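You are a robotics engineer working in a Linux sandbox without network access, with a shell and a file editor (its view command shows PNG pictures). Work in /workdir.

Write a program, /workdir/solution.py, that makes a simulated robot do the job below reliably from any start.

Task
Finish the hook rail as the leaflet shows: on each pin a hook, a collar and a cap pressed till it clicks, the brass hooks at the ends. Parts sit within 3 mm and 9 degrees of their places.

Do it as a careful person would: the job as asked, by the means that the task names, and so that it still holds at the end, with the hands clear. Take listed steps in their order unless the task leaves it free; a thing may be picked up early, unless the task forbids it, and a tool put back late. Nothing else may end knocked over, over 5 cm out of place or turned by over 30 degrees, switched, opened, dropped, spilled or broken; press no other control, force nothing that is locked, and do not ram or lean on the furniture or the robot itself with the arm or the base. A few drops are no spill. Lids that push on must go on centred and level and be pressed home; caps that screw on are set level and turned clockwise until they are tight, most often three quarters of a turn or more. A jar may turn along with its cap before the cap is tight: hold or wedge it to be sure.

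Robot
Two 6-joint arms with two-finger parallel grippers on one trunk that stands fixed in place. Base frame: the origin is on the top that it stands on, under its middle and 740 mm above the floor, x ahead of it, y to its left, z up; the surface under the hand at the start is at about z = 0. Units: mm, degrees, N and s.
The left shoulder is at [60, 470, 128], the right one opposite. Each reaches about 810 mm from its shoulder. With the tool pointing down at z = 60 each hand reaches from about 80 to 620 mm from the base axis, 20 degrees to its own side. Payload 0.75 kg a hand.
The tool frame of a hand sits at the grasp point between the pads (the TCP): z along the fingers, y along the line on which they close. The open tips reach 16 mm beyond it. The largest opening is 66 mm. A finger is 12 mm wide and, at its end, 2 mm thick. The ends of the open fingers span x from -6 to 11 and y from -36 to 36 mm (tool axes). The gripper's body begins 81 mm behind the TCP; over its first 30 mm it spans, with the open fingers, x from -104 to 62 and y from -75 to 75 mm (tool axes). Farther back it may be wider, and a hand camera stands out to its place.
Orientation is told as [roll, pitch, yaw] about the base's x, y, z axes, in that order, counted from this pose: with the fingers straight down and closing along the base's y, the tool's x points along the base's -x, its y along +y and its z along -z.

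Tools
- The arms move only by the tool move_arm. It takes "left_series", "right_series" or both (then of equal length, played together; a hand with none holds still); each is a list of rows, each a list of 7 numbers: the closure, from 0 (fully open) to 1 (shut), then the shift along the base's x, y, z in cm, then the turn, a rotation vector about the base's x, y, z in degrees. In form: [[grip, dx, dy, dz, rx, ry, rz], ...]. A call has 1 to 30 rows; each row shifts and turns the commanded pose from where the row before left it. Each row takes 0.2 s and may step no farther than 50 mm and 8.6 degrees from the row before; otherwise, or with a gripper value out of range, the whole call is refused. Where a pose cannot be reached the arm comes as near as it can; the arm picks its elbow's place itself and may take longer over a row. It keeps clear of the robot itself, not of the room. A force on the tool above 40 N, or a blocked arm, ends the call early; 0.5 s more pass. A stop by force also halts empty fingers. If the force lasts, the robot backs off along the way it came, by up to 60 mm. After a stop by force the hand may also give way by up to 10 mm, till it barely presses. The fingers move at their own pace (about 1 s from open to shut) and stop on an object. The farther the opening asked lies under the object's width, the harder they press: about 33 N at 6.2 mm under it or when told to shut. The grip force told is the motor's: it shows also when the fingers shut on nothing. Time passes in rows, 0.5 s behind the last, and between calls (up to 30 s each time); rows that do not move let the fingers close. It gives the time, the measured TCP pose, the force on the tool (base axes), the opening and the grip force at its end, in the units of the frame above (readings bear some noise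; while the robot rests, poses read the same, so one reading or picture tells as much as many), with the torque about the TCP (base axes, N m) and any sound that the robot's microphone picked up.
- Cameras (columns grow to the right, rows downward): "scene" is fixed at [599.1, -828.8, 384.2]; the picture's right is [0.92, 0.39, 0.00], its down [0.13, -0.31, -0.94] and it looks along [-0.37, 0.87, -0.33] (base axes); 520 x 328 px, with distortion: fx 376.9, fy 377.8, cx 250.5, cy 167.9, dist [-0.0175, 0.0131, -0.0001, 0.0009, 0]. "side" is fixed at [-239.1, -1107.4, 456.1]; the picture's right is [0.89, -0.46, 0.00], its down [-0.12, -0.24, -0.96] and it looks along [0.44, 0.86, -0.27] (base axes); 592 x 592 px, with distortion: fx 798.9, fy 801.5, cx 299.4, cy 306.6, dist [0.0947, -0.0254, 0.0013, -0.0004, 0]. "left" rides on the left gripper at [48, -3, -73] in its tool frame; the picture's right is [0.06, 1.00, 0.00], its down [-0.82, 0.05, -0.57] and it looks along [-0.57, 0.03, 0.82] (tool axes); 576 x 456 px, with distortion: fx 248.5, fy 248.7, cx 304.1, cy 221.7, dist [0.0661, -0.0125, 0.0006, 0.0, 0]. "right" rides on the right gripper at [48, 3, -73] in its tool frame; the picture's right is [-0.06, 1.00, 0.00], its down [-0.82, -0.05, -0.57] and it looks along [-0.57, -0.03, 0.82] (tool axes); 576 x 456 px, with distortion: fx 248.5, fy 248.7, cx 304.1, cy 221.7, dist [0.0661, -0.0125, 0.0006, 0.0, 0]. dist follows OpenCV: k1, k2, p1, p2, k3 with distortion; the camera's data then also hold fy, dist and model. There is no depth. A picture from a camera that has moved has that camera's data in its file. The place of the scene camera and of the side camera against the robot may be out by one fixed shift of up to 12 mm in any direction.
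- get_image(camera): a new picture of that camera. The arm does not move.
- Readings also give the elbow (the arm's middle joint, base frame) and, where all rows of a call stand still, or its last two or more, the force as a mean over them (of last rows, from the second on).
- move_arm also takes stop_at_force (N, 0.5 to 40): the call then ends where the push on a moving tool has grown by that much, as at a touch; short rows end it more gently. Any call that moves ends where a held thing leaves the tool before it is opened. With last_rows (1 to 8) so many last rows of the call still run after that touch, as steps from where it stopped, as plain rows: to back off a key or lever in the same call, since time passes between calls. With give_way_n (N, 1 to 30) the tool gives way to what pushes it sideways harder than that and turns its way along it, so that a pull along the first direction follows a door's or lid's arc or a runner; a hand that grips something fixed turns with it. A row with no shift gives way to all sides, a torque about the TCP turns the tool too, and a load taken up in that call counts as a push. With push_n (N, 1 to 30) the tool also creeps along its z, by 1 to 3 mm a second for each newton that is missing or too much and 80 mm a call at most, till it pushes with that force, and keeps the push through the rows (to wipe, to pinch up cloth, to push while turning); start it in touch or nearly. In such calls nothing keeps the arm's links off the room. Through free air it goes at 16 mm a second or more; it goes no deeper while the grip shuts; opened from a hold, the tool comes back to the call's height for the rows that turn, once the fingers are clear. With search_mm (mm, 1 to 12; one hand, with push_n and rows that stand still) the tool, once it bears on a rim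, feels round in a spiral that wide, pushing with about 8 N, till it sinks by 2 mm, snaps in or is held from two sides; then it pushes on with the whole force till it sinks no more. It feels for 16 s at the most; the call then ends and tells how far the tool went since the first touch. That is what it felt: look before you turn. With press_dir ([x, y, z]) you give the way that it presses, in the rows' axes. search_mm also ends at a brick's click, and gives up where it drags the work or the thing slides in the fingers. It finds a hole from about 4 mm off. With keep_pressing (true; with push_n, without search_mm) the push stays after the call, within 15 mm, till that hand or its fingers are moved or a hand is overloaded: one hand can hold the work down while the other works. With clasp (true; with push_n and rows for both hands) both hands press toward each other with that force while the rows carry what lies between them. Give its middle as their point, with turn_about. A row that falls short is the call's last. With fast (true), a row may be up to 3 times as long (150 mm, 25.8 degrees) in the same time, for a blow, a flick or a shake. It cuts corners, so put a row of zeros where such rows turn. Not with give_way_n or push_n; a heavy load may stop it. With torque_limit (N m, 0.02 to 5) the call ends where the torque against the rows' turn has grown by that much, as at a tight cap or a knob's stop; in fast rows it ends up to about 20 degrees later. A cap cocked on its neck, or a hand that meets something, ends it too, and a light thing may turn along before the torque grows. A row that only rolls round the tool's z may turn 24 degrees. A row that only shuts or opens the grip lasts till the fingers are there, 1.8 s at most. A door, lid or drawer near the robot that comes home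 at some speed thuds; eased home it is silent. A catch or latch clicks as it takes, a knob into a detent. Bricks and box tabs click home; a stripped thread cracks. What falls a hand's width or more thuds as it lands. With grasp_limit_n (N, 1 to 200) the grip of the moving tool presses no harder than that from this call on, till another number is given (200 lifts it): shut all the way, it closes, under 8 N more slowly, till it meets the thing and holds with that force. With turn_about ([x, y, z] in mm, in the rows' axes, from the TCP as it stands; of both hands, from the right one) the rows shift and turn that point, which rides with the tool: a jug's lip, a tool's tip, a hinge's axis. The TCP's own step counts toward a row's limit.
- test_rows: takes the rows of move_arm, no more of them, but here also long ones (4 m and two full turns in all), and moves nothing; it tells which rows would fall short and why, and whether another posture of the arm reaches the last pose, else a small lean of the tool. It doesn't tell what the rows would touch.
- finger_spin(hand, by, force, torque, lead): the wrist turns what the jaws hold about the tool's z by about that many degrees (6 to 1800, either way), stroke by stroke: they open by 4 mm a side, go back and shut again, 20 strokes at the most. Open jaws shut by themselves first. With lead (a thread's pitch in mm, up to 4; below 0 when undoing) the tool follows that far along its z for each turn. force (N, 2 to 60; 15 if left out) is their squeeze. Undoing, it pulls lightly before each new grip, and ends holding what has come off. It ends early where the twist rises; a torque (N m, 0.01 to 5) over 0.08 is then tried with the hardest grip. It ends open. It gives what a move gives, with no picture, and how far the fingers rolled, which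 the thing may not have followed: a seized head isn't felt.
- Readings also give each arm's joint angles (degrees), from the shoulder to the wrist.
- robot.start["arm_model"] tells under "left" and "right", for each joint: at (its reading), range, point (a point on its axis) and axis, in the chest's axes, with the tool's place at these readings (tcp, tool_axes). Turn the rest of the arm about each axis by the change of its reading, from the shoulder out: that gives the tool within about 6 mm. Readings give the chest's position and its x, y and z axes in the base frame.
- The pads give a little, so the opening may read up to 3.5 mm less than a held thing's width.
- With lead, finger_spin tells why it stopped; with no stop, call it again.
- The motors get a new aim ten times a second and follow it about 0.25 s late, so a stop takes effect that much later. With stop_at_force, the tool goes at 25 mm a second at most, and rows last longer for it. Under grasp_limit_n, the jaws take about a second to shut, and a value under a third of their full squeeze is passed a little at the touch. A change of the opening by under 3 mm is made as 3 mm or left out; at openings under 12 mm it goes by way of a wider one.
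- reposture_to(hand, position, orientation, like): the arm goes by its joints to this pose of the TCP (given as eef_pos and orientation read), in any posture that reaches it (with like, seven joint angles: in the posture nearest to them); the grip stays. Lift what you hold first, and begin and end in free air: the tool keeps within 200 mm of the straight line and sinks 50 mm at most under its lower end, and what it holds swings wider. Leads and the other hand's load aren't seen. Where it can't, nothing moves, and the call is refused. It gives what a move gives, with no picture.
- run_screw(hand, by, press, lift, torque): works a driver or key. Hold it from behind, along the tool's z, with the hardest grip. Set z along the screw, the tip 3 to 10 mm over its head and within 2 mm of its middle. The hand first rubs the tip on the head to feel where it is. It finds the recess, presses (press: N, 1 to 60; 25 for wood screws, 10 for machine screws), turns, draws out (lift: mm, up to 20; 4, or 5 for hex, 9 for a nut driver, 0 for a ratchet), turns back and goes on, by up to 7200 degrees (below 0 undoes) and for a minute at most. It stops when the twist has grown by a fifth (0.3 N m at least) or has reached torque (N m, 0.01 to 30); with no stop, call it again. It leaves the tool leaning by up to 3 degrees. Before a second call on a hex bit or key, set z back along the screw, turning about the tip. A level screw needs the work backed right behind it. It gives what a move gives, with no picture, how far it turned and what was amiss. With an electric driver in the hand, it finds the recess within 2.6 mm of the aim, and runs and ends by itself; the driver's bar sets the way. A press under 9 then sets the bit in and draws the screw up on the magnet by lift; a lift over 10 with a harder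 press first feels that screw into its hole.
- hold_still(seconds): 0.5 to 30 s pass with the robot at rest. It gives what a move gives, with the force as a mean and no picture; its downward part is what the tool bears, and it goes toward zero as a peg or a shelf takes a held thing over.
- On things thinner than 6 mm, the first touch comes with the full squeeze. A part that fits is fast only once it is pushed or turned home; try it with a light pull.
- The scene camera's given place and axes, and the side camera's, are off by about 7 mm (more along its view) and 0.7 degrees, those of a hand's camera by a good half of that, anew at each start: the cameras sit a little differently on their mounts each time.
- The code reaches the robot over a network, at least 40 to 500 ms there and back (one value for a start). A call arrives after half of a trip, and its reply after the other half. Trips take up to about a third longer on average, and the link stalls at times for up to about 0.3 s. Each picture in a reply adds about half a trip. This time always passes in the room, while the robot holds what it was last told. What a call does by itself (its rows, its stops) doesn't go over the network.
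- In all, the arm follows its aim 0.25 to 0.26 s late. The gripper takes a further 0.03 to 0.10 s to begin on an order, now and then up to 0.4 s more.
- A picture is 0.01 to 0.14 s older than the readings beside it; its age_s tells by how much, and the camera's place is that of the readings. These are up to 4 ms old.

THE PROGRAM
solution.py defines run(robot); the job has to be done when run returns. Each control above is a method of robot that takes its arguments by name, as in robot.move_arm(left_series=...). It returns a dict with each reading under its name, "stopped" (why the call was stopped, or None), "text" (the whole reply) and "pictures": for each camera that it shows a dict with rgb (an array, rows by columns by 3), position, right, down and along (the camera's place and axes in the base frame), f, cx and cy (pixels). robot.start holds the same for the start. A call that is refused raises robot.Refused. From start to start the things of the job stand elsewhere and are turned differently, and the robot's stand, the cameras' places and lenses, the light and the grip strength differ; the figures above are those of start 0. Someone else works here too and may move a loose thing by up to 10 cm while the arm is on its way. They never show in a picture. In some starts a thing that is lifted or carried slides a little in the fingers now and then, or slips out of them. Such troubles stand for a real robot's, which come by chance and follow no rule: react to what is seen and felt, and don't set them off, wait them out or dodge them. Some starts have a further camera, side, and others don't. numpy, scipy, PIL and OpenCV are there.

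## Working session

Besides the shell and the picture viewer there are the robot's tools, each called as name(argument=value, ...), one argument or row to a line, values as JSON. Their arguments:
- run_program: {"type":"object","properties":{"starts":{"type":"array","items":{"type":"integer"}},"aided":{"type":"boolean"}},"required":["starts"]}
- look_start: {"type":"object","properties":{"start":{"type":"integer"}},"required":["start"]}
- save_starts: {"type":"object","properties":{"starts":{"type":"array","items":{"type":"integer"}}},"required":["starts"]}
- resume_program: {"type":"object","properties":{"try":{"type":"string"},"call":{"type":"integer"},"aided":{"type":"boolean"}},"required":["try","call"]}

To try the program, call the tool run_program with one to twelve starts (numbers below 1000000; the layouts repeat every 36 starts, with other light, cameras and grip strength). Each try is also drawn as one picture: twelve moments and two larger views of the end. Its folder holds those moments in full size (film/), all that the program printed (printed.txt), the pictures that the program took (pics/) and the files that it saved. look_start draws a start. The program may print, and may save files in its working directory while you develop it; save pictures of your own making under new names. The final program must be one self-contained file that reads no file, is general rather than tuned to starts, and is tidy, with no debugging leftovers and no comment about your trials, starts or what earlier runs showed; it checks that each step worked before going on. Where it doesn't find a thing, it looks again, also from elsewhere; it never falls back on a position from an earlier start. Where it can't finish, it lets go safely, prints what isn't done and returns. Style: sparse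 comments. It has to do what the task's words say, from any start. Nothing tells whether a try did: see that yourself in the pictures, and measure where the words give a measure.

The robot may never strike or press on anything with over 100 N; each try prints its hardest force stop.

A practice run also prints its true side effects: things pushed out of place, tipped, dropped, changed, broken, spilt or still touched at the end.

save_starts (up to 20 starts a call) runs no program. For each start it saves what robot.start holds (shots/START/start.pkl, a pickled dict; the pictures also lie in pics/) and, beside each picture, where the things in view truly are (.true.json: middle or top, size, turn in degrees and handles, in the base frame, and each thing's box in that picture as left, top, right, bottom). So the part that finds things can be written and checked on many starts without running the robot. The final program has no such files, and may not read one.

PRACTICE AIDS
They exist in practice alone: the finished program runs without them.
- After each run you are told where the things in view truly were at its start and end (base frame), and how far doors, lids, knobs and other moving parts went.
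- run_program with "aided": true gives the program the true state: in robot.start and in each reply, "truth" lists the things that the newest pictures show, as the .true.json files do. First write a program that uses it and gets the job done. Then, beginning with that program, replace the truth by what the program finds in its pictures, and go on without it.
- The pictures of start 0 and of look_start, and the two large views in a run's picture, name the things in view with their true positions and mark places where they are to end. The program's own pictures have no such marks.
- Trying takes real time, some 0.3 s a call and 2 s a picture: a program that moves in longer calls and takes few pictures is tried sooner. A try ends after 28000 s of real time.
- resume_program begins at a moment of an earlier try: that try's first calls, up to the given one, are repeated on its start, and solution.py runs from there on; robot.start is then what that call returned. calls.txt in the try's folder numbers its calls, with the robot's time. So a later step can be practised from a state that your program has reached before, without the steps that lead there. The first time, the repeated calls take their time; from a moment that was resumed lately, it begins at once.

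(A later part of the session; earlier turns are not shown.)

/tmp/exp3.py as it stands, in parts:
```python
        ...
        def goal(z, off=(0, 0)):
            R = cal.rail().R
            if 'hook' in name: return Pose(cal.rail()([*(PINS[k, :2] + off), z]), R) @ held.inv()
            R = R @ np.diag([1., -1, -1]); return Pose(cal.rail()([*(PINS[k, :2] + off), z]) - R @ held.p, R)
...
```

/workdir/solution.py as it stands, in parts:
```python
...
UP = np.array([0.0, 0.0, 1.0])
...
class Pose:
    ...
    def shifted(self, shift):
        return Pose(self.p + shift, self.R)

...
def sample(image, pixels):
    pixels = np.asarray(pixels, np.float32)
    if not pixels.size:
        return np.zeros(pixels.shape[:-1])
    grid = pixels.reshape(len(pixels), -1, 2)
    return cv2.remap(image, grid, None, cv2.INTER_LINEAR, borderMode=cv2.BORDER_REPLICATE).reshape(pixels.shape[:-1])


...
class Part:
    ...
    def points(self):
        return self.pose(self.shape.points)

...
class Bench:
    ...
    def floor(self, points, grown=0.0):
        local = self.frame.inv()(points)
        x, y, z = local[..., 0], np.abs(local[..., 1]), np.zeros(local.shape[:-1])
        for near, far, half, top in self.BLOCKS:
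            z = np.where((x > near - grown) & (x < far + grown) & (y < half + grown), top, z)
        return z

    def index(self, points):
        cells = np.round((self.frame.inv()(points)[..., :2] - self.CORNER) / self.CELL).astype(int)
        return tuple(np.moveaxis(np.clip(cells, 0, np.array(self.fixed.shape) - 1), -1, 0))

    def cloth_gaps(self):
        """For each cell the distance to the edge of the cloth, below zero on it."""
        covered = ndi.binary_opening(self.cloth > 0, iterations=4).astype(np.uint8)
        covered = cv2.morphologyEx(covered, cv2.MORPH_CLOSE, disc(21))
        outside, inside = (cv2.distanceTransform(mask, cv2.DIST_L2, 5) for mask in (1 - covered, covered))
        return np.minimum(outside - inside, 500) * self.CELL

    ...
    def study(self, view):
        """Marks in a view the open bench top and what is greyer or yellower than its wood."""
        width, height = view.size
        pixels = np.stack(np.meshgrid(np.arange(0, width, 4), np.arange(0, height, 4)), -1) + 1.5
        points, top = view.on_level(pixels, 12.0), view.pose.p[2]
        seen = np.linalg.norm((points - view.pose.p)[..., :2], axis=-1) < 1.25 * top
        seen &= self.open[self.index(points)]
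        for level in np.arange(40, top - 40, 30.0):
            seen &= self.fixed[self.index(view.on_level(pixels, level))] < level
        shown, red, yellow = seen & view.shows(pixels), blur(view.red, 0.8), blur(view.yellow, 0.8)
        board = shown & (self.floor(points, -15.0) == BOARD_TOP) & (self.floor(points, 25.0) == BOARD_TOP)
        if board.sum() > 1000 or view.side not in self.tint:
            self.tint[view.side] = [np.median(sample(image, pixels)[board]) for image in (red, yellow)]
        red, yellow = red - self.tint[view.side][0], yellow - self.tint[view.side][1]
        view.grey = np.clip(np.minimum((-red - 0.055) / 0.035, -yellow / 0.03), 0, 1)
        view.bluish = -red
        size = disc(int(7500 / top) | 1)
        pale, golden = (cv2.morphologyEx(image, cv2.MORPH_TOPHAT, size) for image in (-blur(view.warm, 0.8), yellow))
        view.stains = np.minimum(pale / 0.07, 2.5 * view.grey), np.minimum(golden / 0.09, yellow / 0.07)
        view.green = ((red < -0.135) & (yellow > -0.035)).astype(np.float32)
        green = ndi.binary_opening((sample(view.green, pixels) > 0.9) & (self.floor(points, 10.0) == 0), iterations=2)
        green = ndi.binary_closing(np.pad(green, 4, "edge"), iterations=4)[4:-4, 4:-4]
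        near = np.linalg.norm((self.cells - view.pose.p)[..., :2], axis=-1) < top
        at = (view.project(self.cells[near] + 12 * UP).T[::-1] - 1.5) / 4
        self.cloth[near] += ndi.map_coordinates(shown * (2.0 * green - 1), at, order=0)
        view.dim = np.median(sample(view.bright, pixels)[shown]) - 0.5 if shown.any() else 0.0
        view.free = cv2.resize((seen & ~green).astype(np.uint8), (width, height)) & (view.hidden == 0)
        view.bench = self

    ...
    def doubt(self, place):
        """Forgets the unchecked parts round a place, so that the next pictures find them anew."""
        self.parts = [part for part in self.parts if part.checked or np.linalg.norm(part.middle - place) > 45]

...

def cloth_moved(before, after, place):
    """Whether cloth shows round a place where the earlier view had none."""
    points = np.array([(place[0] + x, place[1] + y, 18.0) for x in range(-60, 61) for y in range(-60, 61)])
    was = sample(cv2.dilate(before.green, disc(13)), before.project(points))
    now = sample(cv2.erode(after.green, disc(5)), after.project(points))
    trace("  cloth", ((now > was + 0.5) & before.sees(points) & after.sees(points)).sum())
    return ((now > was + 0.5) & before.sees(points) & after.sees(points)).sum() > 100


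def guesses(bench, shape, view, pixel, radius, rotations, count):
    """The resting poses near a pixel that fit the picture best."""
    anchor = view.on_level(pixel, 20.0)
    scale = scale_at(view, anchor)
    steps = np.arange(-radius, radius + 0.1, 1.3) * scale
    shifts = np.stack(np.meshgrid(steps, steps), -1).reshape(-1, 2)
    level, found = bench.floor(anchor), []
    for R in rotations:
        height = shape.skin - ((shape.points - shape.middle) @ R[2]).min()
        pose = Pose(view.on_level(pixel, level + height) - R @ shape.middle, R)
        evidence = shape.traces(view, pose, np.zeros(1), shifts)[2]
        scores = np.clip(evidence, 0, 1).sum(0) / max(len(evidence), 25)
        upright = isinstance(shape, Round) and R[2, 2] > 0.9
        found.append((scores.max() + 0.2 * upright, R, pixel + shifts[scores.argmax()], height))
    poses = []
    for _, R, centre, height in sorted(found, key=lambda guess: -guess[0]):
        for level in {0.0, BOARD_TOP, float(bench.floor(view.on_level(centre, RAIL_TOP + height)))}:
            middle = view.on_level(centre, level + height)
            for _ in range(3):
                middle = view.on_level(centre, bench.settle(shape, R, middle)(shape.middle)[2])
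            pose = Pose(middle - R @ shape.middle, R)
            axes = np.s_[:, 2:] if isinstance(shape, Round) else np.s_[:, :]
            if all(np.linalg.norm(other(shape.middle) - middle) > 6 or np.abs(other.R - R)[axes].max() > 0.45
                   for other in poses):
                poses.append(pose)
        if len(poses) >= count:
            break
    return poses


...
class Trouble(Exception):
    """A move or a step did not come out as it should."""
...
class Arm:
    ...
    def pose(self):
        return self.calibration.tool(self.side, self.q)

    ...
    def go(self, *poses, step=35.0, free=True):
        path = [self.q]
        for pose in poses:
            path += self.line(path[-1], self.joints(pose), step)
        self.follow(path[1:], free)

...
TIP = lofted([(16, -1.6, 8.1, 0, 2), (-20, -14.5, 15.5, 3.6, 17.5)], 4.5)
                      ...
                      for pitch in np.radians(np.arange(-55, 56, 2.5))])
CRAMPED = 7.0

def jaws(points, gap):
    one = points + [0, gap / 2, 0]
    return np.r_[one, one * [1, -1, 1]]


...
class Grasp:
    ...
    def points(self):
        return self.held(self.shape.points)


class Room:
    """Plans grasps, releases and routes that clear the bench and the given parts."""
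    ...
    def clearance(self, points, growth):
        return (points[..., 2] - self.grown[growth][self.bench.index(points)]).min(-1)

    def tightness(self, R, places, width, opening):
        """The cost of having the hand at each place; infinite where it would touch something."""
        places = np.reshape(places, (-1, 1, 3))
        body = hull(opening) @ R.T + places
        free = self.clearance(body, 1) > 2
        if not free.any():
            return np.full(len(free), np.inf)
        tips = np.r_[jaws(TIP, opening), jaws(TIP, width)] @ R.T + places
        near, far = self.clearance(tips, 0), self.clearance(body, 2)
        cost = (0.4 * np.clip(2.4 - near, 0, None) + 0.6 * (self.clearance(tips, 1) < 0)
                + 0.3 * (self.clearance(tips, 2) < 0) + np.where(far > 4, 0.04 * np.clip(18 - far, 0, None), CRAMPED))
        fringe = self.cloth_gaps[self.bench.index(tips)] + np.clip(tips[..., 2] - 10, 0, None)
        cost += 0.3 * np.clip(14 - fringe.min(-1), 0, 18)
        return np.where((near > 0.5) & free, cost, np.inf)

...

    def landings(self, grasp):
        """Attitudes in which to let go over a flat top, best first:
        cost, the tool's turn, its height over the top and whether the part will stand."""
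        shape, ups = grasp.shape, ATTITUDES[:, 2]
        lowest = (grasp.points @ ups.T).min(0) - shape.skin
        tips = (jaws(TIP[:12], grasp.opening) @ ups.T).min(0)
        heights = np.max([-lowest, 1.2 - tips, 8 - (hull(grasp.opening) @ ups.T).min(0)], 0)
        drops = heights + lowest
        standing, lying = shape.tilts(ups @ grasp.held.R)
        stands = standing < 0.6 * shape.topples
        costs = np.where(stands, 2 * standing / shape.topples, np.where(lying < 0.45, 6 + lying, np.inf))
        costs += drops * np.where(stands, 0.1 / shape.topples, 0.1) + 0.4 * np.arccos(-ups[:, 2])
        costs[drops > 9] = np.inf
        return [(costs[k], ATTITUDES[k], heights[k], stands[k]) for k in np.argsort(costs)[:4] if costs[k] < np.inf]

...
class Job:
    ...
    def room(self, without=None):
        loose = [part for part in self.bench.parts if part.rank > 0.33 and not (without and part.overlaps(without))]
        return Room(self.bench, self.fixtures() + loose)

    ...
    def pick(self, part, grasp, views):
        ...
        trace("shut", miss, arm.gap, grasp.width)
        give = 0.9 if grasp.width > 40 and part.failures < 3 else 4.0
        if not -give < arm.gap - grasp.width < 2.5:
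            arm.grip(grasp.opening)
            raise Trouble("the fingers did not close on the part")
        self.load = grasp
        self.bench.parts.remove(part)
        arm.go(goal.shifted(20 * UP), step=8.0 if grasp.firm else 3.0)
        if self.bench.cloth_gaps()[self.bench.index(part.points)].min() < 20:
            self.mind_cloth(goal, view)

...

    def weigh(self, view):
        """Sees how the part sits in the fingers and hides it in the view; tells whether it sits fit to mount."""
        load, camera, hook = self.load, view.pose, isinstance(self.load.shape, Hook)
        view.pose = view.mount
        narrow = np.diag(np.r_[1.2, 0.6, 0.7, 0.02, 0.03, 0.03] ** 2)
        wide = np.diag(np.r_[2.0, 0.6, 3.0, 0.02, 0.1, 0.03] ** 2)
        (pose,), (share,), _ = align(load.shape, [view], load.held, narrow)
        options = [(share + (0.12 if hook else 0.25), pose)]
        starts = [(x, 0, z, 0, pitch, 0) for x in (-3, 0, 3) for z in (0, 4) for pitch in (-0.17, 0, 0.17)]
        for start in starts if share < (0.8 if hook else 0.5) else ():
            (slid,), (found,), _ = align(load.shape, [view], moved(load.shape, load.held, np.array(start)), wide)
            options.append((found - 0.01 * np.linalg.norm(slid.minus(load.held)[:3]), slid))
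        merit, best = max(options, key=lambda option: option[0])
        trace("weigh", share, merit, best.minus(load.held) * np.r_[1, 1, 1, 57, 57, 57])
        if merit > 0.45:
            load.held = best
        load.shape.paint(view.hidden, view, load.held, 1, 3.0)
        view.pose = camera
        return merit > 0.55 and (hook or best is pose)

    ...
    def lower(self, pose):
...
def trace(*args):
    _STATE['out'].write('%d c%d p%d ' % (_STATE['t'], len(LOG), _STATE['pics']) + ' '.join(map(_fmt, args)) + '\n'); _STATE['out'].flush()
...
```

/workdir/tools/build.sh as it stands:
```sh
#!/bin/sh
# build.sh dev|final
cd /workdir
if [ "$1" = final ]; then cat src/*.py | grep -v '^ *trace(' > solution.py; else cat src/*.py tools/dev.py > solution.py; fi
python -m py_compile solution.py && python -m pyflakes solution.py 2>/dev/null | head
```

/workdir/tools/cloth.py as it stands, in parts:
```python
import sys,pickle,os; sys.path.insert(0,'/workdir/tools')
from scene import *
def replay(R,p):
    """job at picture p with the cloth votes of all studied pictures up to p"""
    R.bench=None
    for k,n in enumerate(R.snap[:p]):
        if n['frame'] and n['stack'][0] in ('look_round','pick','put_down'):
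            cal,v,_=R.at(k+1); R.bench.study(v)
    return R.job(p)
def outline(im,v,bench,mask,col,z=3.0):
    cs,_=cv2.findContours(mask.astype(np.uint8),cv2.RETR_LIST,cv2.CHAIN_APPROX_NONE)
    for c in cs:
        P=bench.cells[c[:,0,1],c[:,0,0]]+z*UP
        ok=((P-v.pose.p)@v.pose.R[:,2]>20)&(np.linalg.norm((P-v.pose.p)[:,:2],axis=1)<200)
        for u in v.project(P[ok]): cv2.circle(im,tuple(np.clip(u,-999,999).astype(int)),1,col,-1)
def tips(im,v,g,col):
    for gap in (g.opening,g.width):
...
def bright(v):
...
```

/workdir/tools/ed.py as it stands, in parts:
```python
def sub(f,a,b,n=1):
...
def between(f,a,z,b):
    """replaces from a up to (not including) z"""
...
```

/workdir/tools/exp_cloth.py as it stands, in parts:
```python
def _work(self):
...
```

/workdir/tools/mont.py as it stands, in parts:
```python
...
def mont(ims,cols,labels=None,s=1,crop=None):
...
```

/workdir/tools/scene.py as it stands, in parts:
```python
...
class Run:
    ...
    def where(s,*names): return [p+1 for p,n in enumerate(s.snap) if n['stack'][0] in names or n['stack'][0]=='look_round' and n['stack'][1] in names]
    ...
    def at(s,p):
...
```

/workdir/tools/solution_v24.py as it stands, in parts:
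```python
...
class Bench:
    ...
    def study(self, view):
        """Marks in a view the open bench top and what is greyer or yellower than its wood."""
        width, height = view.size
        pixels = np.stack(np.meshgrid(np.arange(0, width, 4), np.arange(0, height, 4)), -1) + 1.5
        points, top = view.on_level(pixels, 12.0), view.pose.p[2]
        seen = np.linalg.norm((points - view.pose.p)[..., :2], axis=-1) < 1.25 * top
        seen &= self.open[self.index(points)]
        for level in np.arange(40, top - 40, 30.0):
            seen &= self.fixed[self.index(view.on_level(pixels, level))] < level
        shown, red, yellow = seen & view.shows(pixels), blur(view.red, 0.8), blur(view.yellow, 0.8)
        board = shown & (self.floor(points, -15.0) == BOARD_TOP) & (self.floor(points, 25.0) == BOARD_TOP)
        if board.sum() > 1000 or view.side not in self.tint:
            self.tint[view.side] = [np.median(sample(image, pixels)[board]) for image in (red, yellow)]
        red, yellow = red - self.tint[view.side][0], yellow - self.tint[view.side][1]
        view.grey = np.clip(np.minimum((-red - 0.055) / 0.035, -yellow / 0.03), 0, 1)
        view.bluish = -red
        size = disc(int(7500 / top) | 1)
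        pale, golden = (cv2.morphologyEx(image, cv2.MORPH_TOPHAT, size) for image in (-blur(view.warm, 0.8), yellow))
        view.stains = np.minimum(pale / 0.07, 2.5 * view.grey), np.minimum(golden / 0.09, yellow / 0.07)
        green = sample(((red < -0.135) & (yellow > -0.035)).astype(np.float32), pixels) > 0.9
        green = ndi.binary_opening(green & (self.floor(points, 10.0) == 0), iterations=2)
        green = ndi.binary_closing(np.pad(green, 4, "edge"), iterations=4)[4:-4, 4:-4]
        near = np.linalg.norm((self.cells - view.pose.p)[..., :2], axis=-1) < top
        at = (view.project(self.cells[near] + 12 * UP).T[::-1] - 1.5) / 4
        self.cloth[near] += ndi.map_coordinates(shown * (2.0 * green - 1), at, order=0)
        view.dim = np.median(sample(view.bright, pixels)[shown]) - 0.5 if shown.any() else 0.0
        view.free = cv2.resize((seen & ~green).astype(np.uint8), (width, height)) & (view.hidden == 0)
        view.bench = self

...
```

```bash
cd /workdir; grep -h "  cloth" runs/027_*/trace.txt | awk '{printf "%s ",$5}'; echo; cp tools/exp_cloth.py tools/exp_snag.py; cat >> tools/exp_snag.py <<'E'
_BAD = [True]
_tight, _plain, _pick = Room.tightness, Room.plain_grasps, Job.pick
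def _tightness(self, R, places, width, opening):
    keep = self.cloth_gaps
    if _BAD[0]: self.cloth_gaps = np.full_like(keep, 1000)
    try: return _tight(self, R, places, width, opening)
    finally: self.cloth_gaps = keep
def _plain_grasps(self, arm, part):
    found = _plain(self, arm, part)
    if _BAD[0]: found.sort(key=lambda g: self.cloth_gaps[self.bench.index(g.pose(jaws(TIP[:6], g.opening)))].min())
    return found
def _picked(self, part, grasp, views):
    if self.bench.cloth_gaps()[self.bench.index(part.middle)] < 20: _BAD[0] = False
    return _pick(self, part, grasp, views)
Room.tightness, Room.plain_grasps, Job.pick = _tightness, _plain_grasps, _picked
E
tools/build.sh dev; cat tools/exp_snag.py >> solution.py; python -m py_compile solution.py
```

```text
23 26 17 13 23 26 19 
```

run_program(
  starts=[45,81,117,66,210,54],
  aided=true,
)

```text
start 45: the program ran to its end; ended at 257 s after 96 calls; force stops 0; side effects: none; picture: runs/028_start45/film.png
truly, at the start (base frame, mm): tall brass hook middle [309.0, 460.0, 47.0], turned -90.0 degrees; metal collar middle [495.0, -175.0, 23.0], turned -163.0 degrees; short steel hook middle [499.0, 476.0, 38.0], turned -106.0 degrees; metal collar middle [483.0, -215.0, 23.0], turned -74.0 degrees; short steel hook middle [395.0, 434.0, 38.0], turned 54.0 degrees; metal collar middle [521.0, -339.0, 7.0], turned -87.0 degrees; short steel hook middle [452.0, 340.0, 38.0], turned 167.0 degrees; metal collar middle [401.0, -206.0, 23.0], turned -87.0 degrees; tall brass hook middle [309.0, 390.0, 47.0], turned -90.0 degrees; metal collar middle [450.0, -321.0, 23.0], turned -35.0 degrees; cream dome cap middle [384.0, -149.0, 26.0], turned -135.0 degrees; cream dome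 cap middle [334.0, -237.0, 26.0], turned -52.0 degrees; cream dome cap middle [335.0, -363.0, 8.0], turned -35.0 degrees; cream dome cap middle [279.0, -214.0, 26.0], turned -179.0 degrees; cream dome cap middle [280.0, -387.0, 8.0], turned 179.0 degrees; pinned red rail middle [365.0, 110.0, 36.0], turned -90.0 degrees
truly, at the end (base frame, mm): tall brass hook middle [309.0, 460.0, 47.0], turned -90.0 degrees; metal collar middle [495.0, -175.0, 23.0], turned -163.0 degrees; short steel hook middle [499.0, 476.0, 38.0], turned -106.0 degrees; metal collar middle [483.0, -215.0, 23.0], turned -74.0 degrees; short steel hook middle [395.0, 434.0, 38.0], turned 54.0 degrees; metal collar middle [521.0, -339.0, 7.0], turned -87.0 degrees; short steel hook middle [452.0, 340.0, 38.0], turned 167.0 degrees; metal collar middle [401.0, -206.0, 23.0], turned -87.0 degrees; tall brass hook middle [309.0, 390.0, 47.0], turned -90.0 degrees; metal collar middle [450.0, -321.0, 23.0], turned -35.0 degrees; cream dome cap middle [384.0, -149.0, 26.0], turned -135.0 degrees; cream dome cap middle [334.0, -237.0, 26.0], turned -52.0 degrees; cream dome cap middle [260.0, -17.0, 25.0], turned 109.0 degrees; cream dome cap middle [279.0, -214.0, 26.0], turned -179.0 degrees; cream dome cap middle [255.0, 61.0, 26.0], turned -151.0 degrees; green cloth middle [341.0, -511.0, 19.0], its own corners [[441.0, -593.0, 1.0], [351.0, -453.0, 4.0], [374.0, -406.0, 14.0], [210.0, -614.0, 1.0]], 32% lying open
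caps by the cloth: 2
Setback the cloth came up with the part
Not done: brass hook on pin 5

start 81: the program ran to its end; ended at 254 s after 82 calls; force stops 0; side effects: trap cover was pushed out of place; picture: runs/028_start81/film.png
truly, at the start (base frame, mm): tall brass hook middle [309.0, 460.0, 47.0], turned -90.0 degrees; metal collar middle [495.0, -175.0, 23.0], turned -163.0 degrees; short steel hook middle [499.0, 475.0, 38.0], turned -106.0 degrees; metal collar middle [483.0, -215.0, 23.0], turned -74.0 degrees; short steel hook middle [395.0, 433.0, 38.0], turned 54.0 degrees; short steel hook middle [452.0, 340.0, 38.0], turned 166.0 degrees; metal collar middle [401.0, -206.0, 23.0], turned -87.0 degrees; tall brass hook middle [309.0, 390.0, 47.0], turned -90.0 degrees; metal collar middle [450.0, -321.0, 23.0], turned -35.0 degrees; cream dome cap middle [384.0, -149.0, 26.0], turned -135.0 degrees; cream dome cap middle [334.0, -237.0, 26.0], turned -52.0 degrees; cream dome cap middle [335.0, -363.0, 8.0], turned -35.0 degrees; cream dome cap middle [279.0, -214.0, 26.0], turned -179.0 degrees; cream dome cap middle [280.0, -387.0, 8.0], turned 179.0 degrees; pinned red rail middle [365.0, 110.0, 36.0], turned -90.0 degrees; rail work board middle [355.0, 110.0, 15.0], turned -90.0 degrees
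truly, at the end (base frame, mm): tall brass hook middle [309.0, 460.0, 47.0], turned -90.0 degrees; metal collar middle [495.0, -175.0, 23.0], turned -163.0 degrees; short steel hook middle [499.0, 475.0, 38.0], turned -106.0 degrees; metal collar middle [483.0, -215.0, 23.0], turned -74.0 degrees; short steel hook middle [395.0, 433.0, 38.0], turned 54.0 degrees; metal collar middle [521.0, -339.0, 7.0], turned -87.0 degrees; short steel hook middle [452.0, 340.0, 38.0], turned 166.0 degrees; metal collar middle [401.0, -206.0, 23.0], turned -87.0 degrees; tall brass hook middle [309.0, 390.0, 47.0], turned -90.0 degrees; metal collar middle [450.0, -321.0, 23.0], turned -35.0 degrees; cream dome cap middle [384.0, -149.0, 26.0], turned -135.0 degrees; cream dome cap middle [344.0, -102.0, 25.0], turned -92.0 degrees; cream dome cap middle [256.0, -10.0, 25.0], turned 104.0 degrees; cream dome cap middle [271.0, -99.0, 25.0], turned 178.0 degrees; cream dome cap middle [249.0, 64.0, 26.0], turned -163.0 degrees; green cloth middle [275.0, -137.0, 25.0], its own corners [[249.0, -357.0, 1.0], [366.0, -222.0, 19.0], [326.0, 88.0, 19.0], [128.0, -188.0, 1.0]], 48% lying open
caps by the cloth: 2
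Not done: brass hook on pin 5

start 117: the program ran to its end; ended at 332 s after 89 calls; force stops 0; side effects: trap cover was pushed out of place; picture: runs/028_start117/film.png
truly, at the start (base frame, mm): tall brass hook middle [309.0, 460.0, 47.0], turned -90.0 degrees; metal collar middle [495.0, -175.0, 23.0], turned -163.0 degrees; short steel hook middle [499.0, 475.0, 38.0], turned -106.0 degrees; metal collar middle [483.0, -215.0, 23.0], turned -74.0 degrees; short steel hook middle [395.0, 433.0, 38.0], turned 54.0 degrees; metal collar middle [521.0, -339.0, 7.0], turned -87.0 degrees; short steel hook middle [452.0, 340.0, 38.0], turned 166.0 degrees; metal collar middle [401.0, -206.0, 23.0], turned -87.0 degrees; tall brass hook middle [309.0, 390.0, 47.0], turned -90.0 degrees; metal collar middle [450.0, -321.0, 23.0], turned -35.0 degrees; cream dome cap middle [384.0, -149.0, 26.0], turned -135.0 degrees; cream dome cap middle [334.0, -237.0, 26.0], turned -52.0 degrees; cream dome cap middle [335.0, -363.0, 8.0], turned -35.0 degrees; cream dome cap middle [279.0, -214.0, 26.0], turned -179.0 degrees; cream dome cap middle [280.0, -387.0, 8.0], turned 179.0 degrees; pinned red rail middle [365.0, 110.0, 36.0], turned -90.0 degrees
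truly, at the end (base frame, mm): tall brass hook middle [309.0, 460.0, 47.0], turned -90.0 degrees; metal collar middle [495.0, -175.0, 23.0], turned -163.0 degrees; short steel hook middle [499.0, 475.0, 38.0], turned -106.0 degrees; metal collar middle [483.0, -215.0, 23.0], turned -74.0 degrees; short steel hook middle [395.0, 433.0, 38.0], turned 54.0 degrees; metal collar middle [521.0, -339.0, 7.0], turned -87.0 degrees; short steel hook middle [452.0, 340.0, 38.0], turned 166.0 degrees; metal collar middle [405.0, -203.0, 23.0], turned -93.0 degrees; tall brass hook middle [309.0, 390.0, 47.0], turned -90.0 degrees; metal collar middle [450.0, -321.0, 23.0], turned -35.0 degrees; cream dome cap middle [386.0, -146.0, 26.0], turned -147.0 degrees; cream dome cap middle [321.0, -47.0, 26.0], turned 99.0 degrees; cream dome cap middle [231.0, -12.0, 25.0], turned -145.0 degrees; cream dome cap middle [272.0, -109.0, 25.0], turned -35.0 degrees; cream dome cap middle [280.0, 50.0, 26.0], turned -148.0 degrees; green cloth middle [301.0, -171.0, 28.0], its own corners [[277.0, -395.0, 1.0], [378.0, -237.0, 19.0], [355.0, 47.0, 37.0], [167.0, -227.0, 1.0]], 46% lying open
caps by the cloth: 2
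Not done: brass hook on pin 5

start 66: the program ran to its end; ended at 194 s after 60 calls; force stops 0; side effects: none; picture: runs/028_start66/film.png
truly, at the start (base frame, mm): tall brass hook middle [309.0, 410.0, 47.0], turned -90.0 degrees; metal collar middle [496.0, -202.0, 23.0], turned -90.0 degrees; short steel hook middle [361.0, 545.0, 6.0], turned 107.0 degrees; metal collar middle [510.0, -248.0, 23.0], turned -77.0 degrees; short steel hook middle [408.0, 367.0, 38.0], turned 70.0 degrees; metal collar middle [475.0, -354.0, 23.0], turned 19.0 degrees; short steel hook middle [534.0, 291.0, 20.0], turned -154.0 degrees; metal collar middle [388.0, -243.0, 23.0], turned 138.0 degrees; tall brass hook middle [309.0, 340.0, 47.0], turned -90.0 degrees; metal collar middle [432.0, -346.0, 23.0], turned 160.0 degrees; cream dome cap middle [342.0, -179.0, 26.0], turned -61.0 degrees; cream dome cap middle [371.0, -281.0, 26.0], turned -161.0 degrees; cream dome cap middle [329.0, -423.0, 7.0], turned 134.0 degrees; cream dome cap middle [278.0, -194.0, 26.0], turned -43.0 degrees; cream dome cap middle [298.0, -292.0, 26.0], turned 77.0 degrees; pinned red rail middle [365.0, 60.0, 36.0], turned -90.0 degrees
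truly, at the end (base frame, mm): tall brass hook middle [309.0, 410.0, 47.0], turned -90.0 degrees; metal collar middle [496.0, -202.0, 23.0], turned -90.0 degrees; short steel hook middle [361.0, 545.0, 6.0], turned 107.0 degrees; metal collar middle [510.0, -248.0, 23.0], turned -77.0 degrees; short steel hook middle [408.0, 367.0, 38.0], turned 70.0 degrees; metal collar middle [475.0, -354.0, 23.0], turned 19.0 degrees; short steel hook middle [534.0, 291.0, 20.0], turned -154.0 degrees; metal collar middle [388.0, -243.0, 23.0], turned 138.0 degrees; tall brass hook middle [309.0, 340.0, 47.0], turned -90.0 degrees; metal collar middle [432.0, -346.0, 23.0], turned 160.0 degrees; cream dome cap middle [342.0, -179.0, 26.0], turned -61.0 degrees; cream dome cap middle [371.0, -281.0, 26.0], turned -161.0 degrees; cream dome cap middle [251.0, 12.0, 26.0], turned 84.0 degrees; cream dome cap middle [278.0, -194.0, 26.0], turned -43.0 degrees; cream dome cap middle [298.0, -292.0, 26.0], turned 77.0 degrees; green cloth middle [343.0, -562.0, 19.0], its own corners [[441.0, -643.0, 1.0], [351.0, -503.0, 4.0], [388.0, -462.0, 7.0], [211.0, -664.0, 1.0]], 31% lying open
caps by the cloth: 1
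Not done: brass hook on pin 5

start 210: the program ran to its end; ended at 254 s after 82 calls; force stops 0; side effects: none; picture: runs/028_start210/film.png
truly, at the start (base frame, mm): tall brass hook middle [309.0, 410.0, 47.0], turned -90.0 degrees; metal collar middle [496.0, -202.0, 23.0], turned -90.0 degrees; short steel hook middle [361.0, 545.0, 6.0], turned 107.0 degrees; metal collar middle [510.0, -248.0, 23.0], turned -77.0 degrees; short steel hook middle [408.0, 366.0, 38.0], turned 70.0 degrees; metal collar middle [475.0, -354.0, 23.0], turned 19.0 degrees; short steel hook middle [534.0, 291.0, 20.0], turned -154.0 degrees; metal collar middle [388.0, -243.0, 23.0], turned 138.0 degrees; tall brass hook middle [309.0, 340.0, 47.0], turned -90.0 degrees; metal collar middle [432.0, -346.0, 23.0], turned 160.0 degrees; cream dome cap middle [342.0, -179.0, 26.0], turned -61.0 degrees; cream dome cap middle [371.0, -281.0, 26.0], turned -161.0 degrees; cream dome cap middle [328.0, -423.0, 7.0], turned 134.0 degrees; cream dome cap middle [278.0, -194.0, 26.0], turned -43.0 degrees; cream dome cap middle [298.0, -292.0, 26.0], turned 77.0 degrees; pinned red rail middle [365.0, 60.0, 36.0], turned -90.0 degrees
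truly, at the end (base frame, mm): tall brass hook middle [309.0, 410.0, 47.0], turned -90.0 degrees; metal collar middle [496.0, -202.0, 23.0], turned -90.0 degrees; short steel hook middle [361.0, 545.0, 6.0], turned 107.0 degrees; metal collar middle [510.0, -248.0, 23.0], turned -77.0 degrees; short steel hook middle [408.0, 366.0, 38.0], turned 70.0 degrees; metal collar middle [475.0, -354.0, 23.0], turned 19.0 degrees; short steel hook middle [534.0, 291.0, 20.0], turned -154.0 degrees; metal collar middle [388.0, -243.0, 23.0], turned 137.0 degrees; tall brass hook middle [309.0, 340.0, 47.0], turned -90.0 degrees; metal collar middle [432.0, -346.0, 23.0], turned 160.0 degrees; cream dome cap middle [342.0, -179.0, 26.0], turned -61.0 degrees; cream dome cap middle [371.0, -281.0, 26.0], turned -161.0 degrees; cream dome cap middle [250.0, 12.0, 26.0], turned 80.0 degrees; cream dome cap middle [278.0, -194.0, 26.0], turned -43.0 degrees; cream dome cap middle [298.0, -292.0, 26.0], turned 77.0 degrees; green cloth middle [342.0, -562.0, 19.0], its own corners [[440.0, -643.0, 1.0], [351.0, -503.0, 4.0], [388.0, -462.0, 7.0], [210.0, -664.0, 1.0]], 31% lying open
caps by the cloth: 1
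Setback the cloth came up with the part
Not done: brass hook on pin 5

start 54: the program ran to its end; ended at 192 s after 60 calls; force stops 0; side effects: none; picture: runs/028_start54/film.png
truly, at the start (base frame, mm): tall brass hook middle [309.0, 410.0, 47.0], turned -90.0 degrees; metal collar middle [500.0, -235.0, 23.0], turned 88.0 degrees; short steel hook middle [437.0, 537.0, 6.0], turned 139.0 degrees; metal collar middle [503.0, -293.0, 23.0], turned -10.0 degrees; short steel hook middle [486.0, 390.0, 38.0], turned 43.0 degrees; metal collar middle [526.0, -374.0, 7.0], turned 96.0 degrees; short steel hook middle [541.0, 315.0, 20.0], turned -91.0 degrees; metal collar middle [420.0, -207.0, 23.0], turned -123.0 degrees; tall brass hook middle [309.0, 340.0, 47.0], turned -90.0 degrees; metal collar middle [410.0, -362.0, 23.0], turned 19.0 degrees; cream dome cap middle [330.0, -215.0, 26.0], turned 75.0 degrees; cream dome cap middle [336.0, -301.0, 26.0], turned 15.0 degrees; cream dome cap middle [361.0, -428.0, 7.0], turned 14.0 degrees; cream dome cap middle [296.0, -185.0, 26.0], turned 54.0 degrees; cream dome cap middle [299.0, -361.0, 26.0], turned -93.0 degrees; pinned red rail middle [365.0, 60.0, 36.0], turned -90.0 degrees
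truly, at the end (base frame, mm): tall brass hook middle [309.0, 410.0, 47.0], turned -90.0 degrees; metal collar middle [500.0, -235.0, 23.0], turned 88.0 degrees; short steel hook middle [437.0, 537.0, 6.0], turned 139.0 degrees; metal collar middle [503.0, -293.0, 23.0], turned -10.0 degrees; short steel hook middle [486.0, 390.0, 38.0], turned 43.0 degrees; metal collar middle [526.0, -374.0, 7.0], turned 96.0 degrees; short steel hook middle [541.0, 315.0, 20.0], turned -91.0 degrees; metal collar middle [420.0, -207.0, 23.0], turned -123.0 degrees; tall brass hook middle [309.0, 340.0, 47.0], turned -90.0 degrees; metal collar middle [410.0, -362.0, 23.0], turned 19.0 degrees; cream dome cap middle [330.0, -215.0, 26.0], turned 75.0 degrees; cream dome cap middle [336.0, -301.0, 26.0], turned 15.0 degrees; cream dome cap middle [254.0, 6.0, 26.0], turned 99.0 degrees; cream dome cap middle [296.0, -185.0, 26.0], turned 54.0 degrees; cream dome cap middle [299.0, -361.0, 26.0], turned -93.0 degrees; green cloth middle [342.0, -561.0, 19.0], its own corners [[441.0, -643.0, 1.0], [351.0, -503.0, 4.0], [375.0, -390.0, 5.0], [211.0, -664.0, 1.0]], 33% lying open
caps by the cloth: 1
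Not done: brass hook on pin 5
```

```bash
cd /workdir; tools/build.sh final; for s in 45 81 117 210 54; do echo == $s; grep -E "grasp|  cloth|aside|TROUBLE" runs/028_start$s/trace.txt | cut -c1-100; done; python - <<'E'
import sys; sys.path.insert(0,'/workdir/tools')
from cloth import *
ims,labs=[],[]
for s in (45,81,117,54):
    R=Run(f'028_start{s}'); p=R.where('mind_cloth'); p=p[1] if s!=54 and len(p)>1 else p[0]
    for q in (p-1,p):
        _,v,_=R.at(q); ims.append(bright(v)[0:330,100:500]); labs.append(f'{s} p{q}')
cv2.imwrite('/tmp/m.png',mont(ims,4,labs,s=0.75))
E
```

```text
== 45
105 c41 p19 grasp False <w15 o31 pt[6.0 0.0 12.0] lean25 c0.2>
156 c52 p21   cloth 36
184 c63 p23 grasp True <w15 o36 pt[3.2 0.0 13.0] lean0 c1.6>
204 c72 p25   cloth 345
204 c72 p25 aside [-8.0 16.0 0.0]
216 c78 p25 TROUBLE the cloth came up with the part
221 c81 p26 grasp True <w15 o36 pt[3.2 0.0 13.0] lean0 c0.0>
== 81
110 c41 p19 grasp False <w15 o31 pt[6.0 0.0 12.0] lean25 c0.2>
160 c51 p21   cloth 54
199 c64 p24 grasp True <w15 o36 pt[3.2 0.0 13.0] lean0 c2.0>
228 c73 p26   cloth 39
== 117
125 c41 p19 grasp False <w15 o31 pt[6.0 0.0 12.0] lean25 c0.2>
175 c51 p21   cloth 34
254 c69 p25 grasp True <w15 o36 pt[3.2 0.0 13.0] lean0 c1.5>
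299 c79 p27   cloth 37
== 210
113 c41 p19 grasp False <w15 o31 pt[0.50 0.0 13.5] lean35 c0.9>
155 c50 p21   cloth 333
155 c50 p21 aside [16.0 8.0 0.0]
167 c56 p21 TROUBLE the cloth came up with the part
182 c61 p23 grasp False <w15 o24 pt[8.5 0.0 12.0] lean10 c1.8>
213 c71 p25   cloth 0
== 54
109 c41 p19 grasp False <w15 o31 pt[3.2 0.0 12.0] lean25 c0.2>
158 c51 p21   cloth 81
```

View /tmp/m.png

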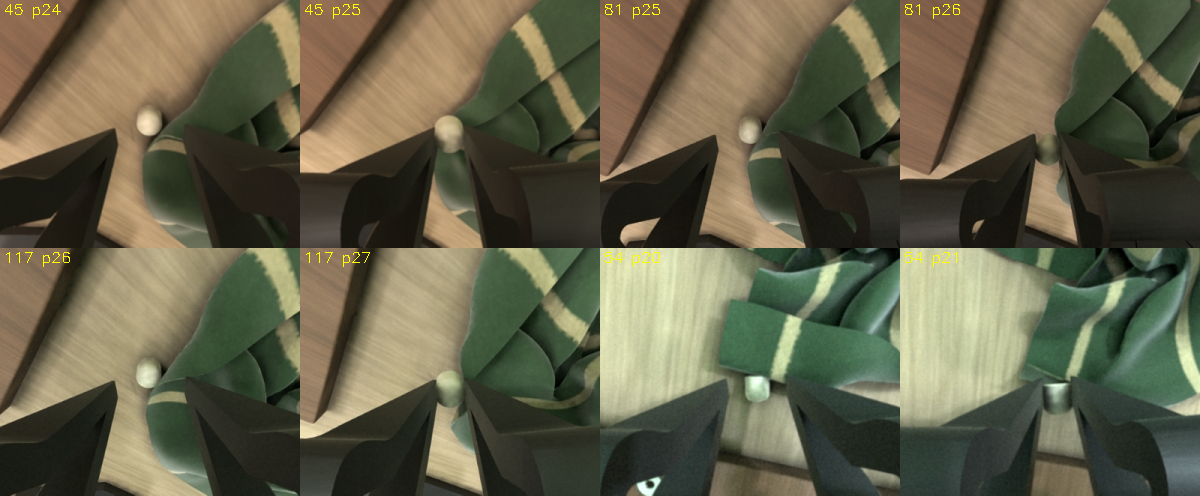

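```bash
cd /workdir; python - <<'E'
import sys; sys.path.insert(0,'tools')
from ed import *
between('e','def cloth_moved(','def guesses(','')
sub('e','''        view.green = ((red < -0.135) & (yellow > -0.035)).astype(np.float32)
        green = ndi.binary_opening((sample(view.green, pixels) > 0.9) & (self.floor(points, 10.0) == 0), iterations=2)
''','''        green = sample(((red < -0.135) & (yellow > -0.035)).astype(np.float32), pixels) > 0.9
        green = ndi.binary_opening(green & (self.floor(points, 10.0) == 0), iterations=2)
''')
sub('e','''        """Forgets the unchecked parts round a place, so that the next pictures find them anew."""
''','''        """Lets the next pictures find the cloth's edge, and the unchecked parts round a place, anew."""
        self.cloth = np.clip(self.cloth, -0.5, 0.5)
''')
sub('g','''        fringe = self.cloth_gaps[self.bench.index(tips)] + np.clip(tips[..., 2] - 10, 0, None)
        cost += 0.3 * np.clip(14 - fringe.min(-1), 0, 18)
''','''        cost += 0.3 * np.clip(FRINGE - self.cloth_gap(tips), 0, 18)
''')
sub('g','''    def tightness(self, R''','''    def cloth_gap(self, points):
        return (self.cloth_gaps[self.bench.index(points)] + np.clip(points[..., 2] - 10, 0, None)).min(-1)

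    def tightness(self, R''')
sub('g','CRAMPED = 7.0','CRAMPED, FRINGE = 7.0, 14.0')
sub('g','''    def landings(self''','''    def aside(self, grasp, pose):
        """For fingers that work at the cloth's edge, a pose close by that is well clear of it, or None."""
        tips = pose(jaws(TIP, grasp.opening))
        shifts = np.array([(x, y, 0) for x in range(-20, 21, 5) for y in range(-20, 21, 5)])
        gains = self.cloth_gap(tips + shifts[:, None]) - self.cloth_gap(tips)
        costs = self.tightness(pose.R, pose.p + shifts, grasp.width, grasp.opening) - 0.05 * gains
        costs += 0.04 * np.linalg.norm(shifts, axis=1)
        costs[(gains < 6) | (self.clearance(pose(grasp.points) + shifts[:, None], 2) < -3)] = np.inf
        trace("aside", self.cloth_gap(tips), shifts[costs.argmin()], gains[costs.argmin()], costs.min())
        return pose.shifted(shifts[costs.argmin()]) if self.cloth_gap(tips) < FRINGE and costs.min() < CRAMPED else None

    def landings(self''')
between('h','        if self.bench.cloth_gaps()[self.bench.index(part.points)].min() < 20:','    def weigh(','''        aside = self.room().aside(grasp, goal)
        if aside:
            # A fold that was pinched with the part cannot be felt, so it is let go before any carrying.
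            arm.go(aside.shifted(20 * UP), step=3.0)
            self.bench.doubt(goal.p)
            self.lower(aside)
            raise Trouble("it had to be drawn away from the cloth first")

''')
E
tools/build.sh dev; cat tools/exp_snag.py >> solution.py; python -m py_compile solution.py; grep -n "__bool__\|__len__" src/*.py
```

```text
(no output)
```

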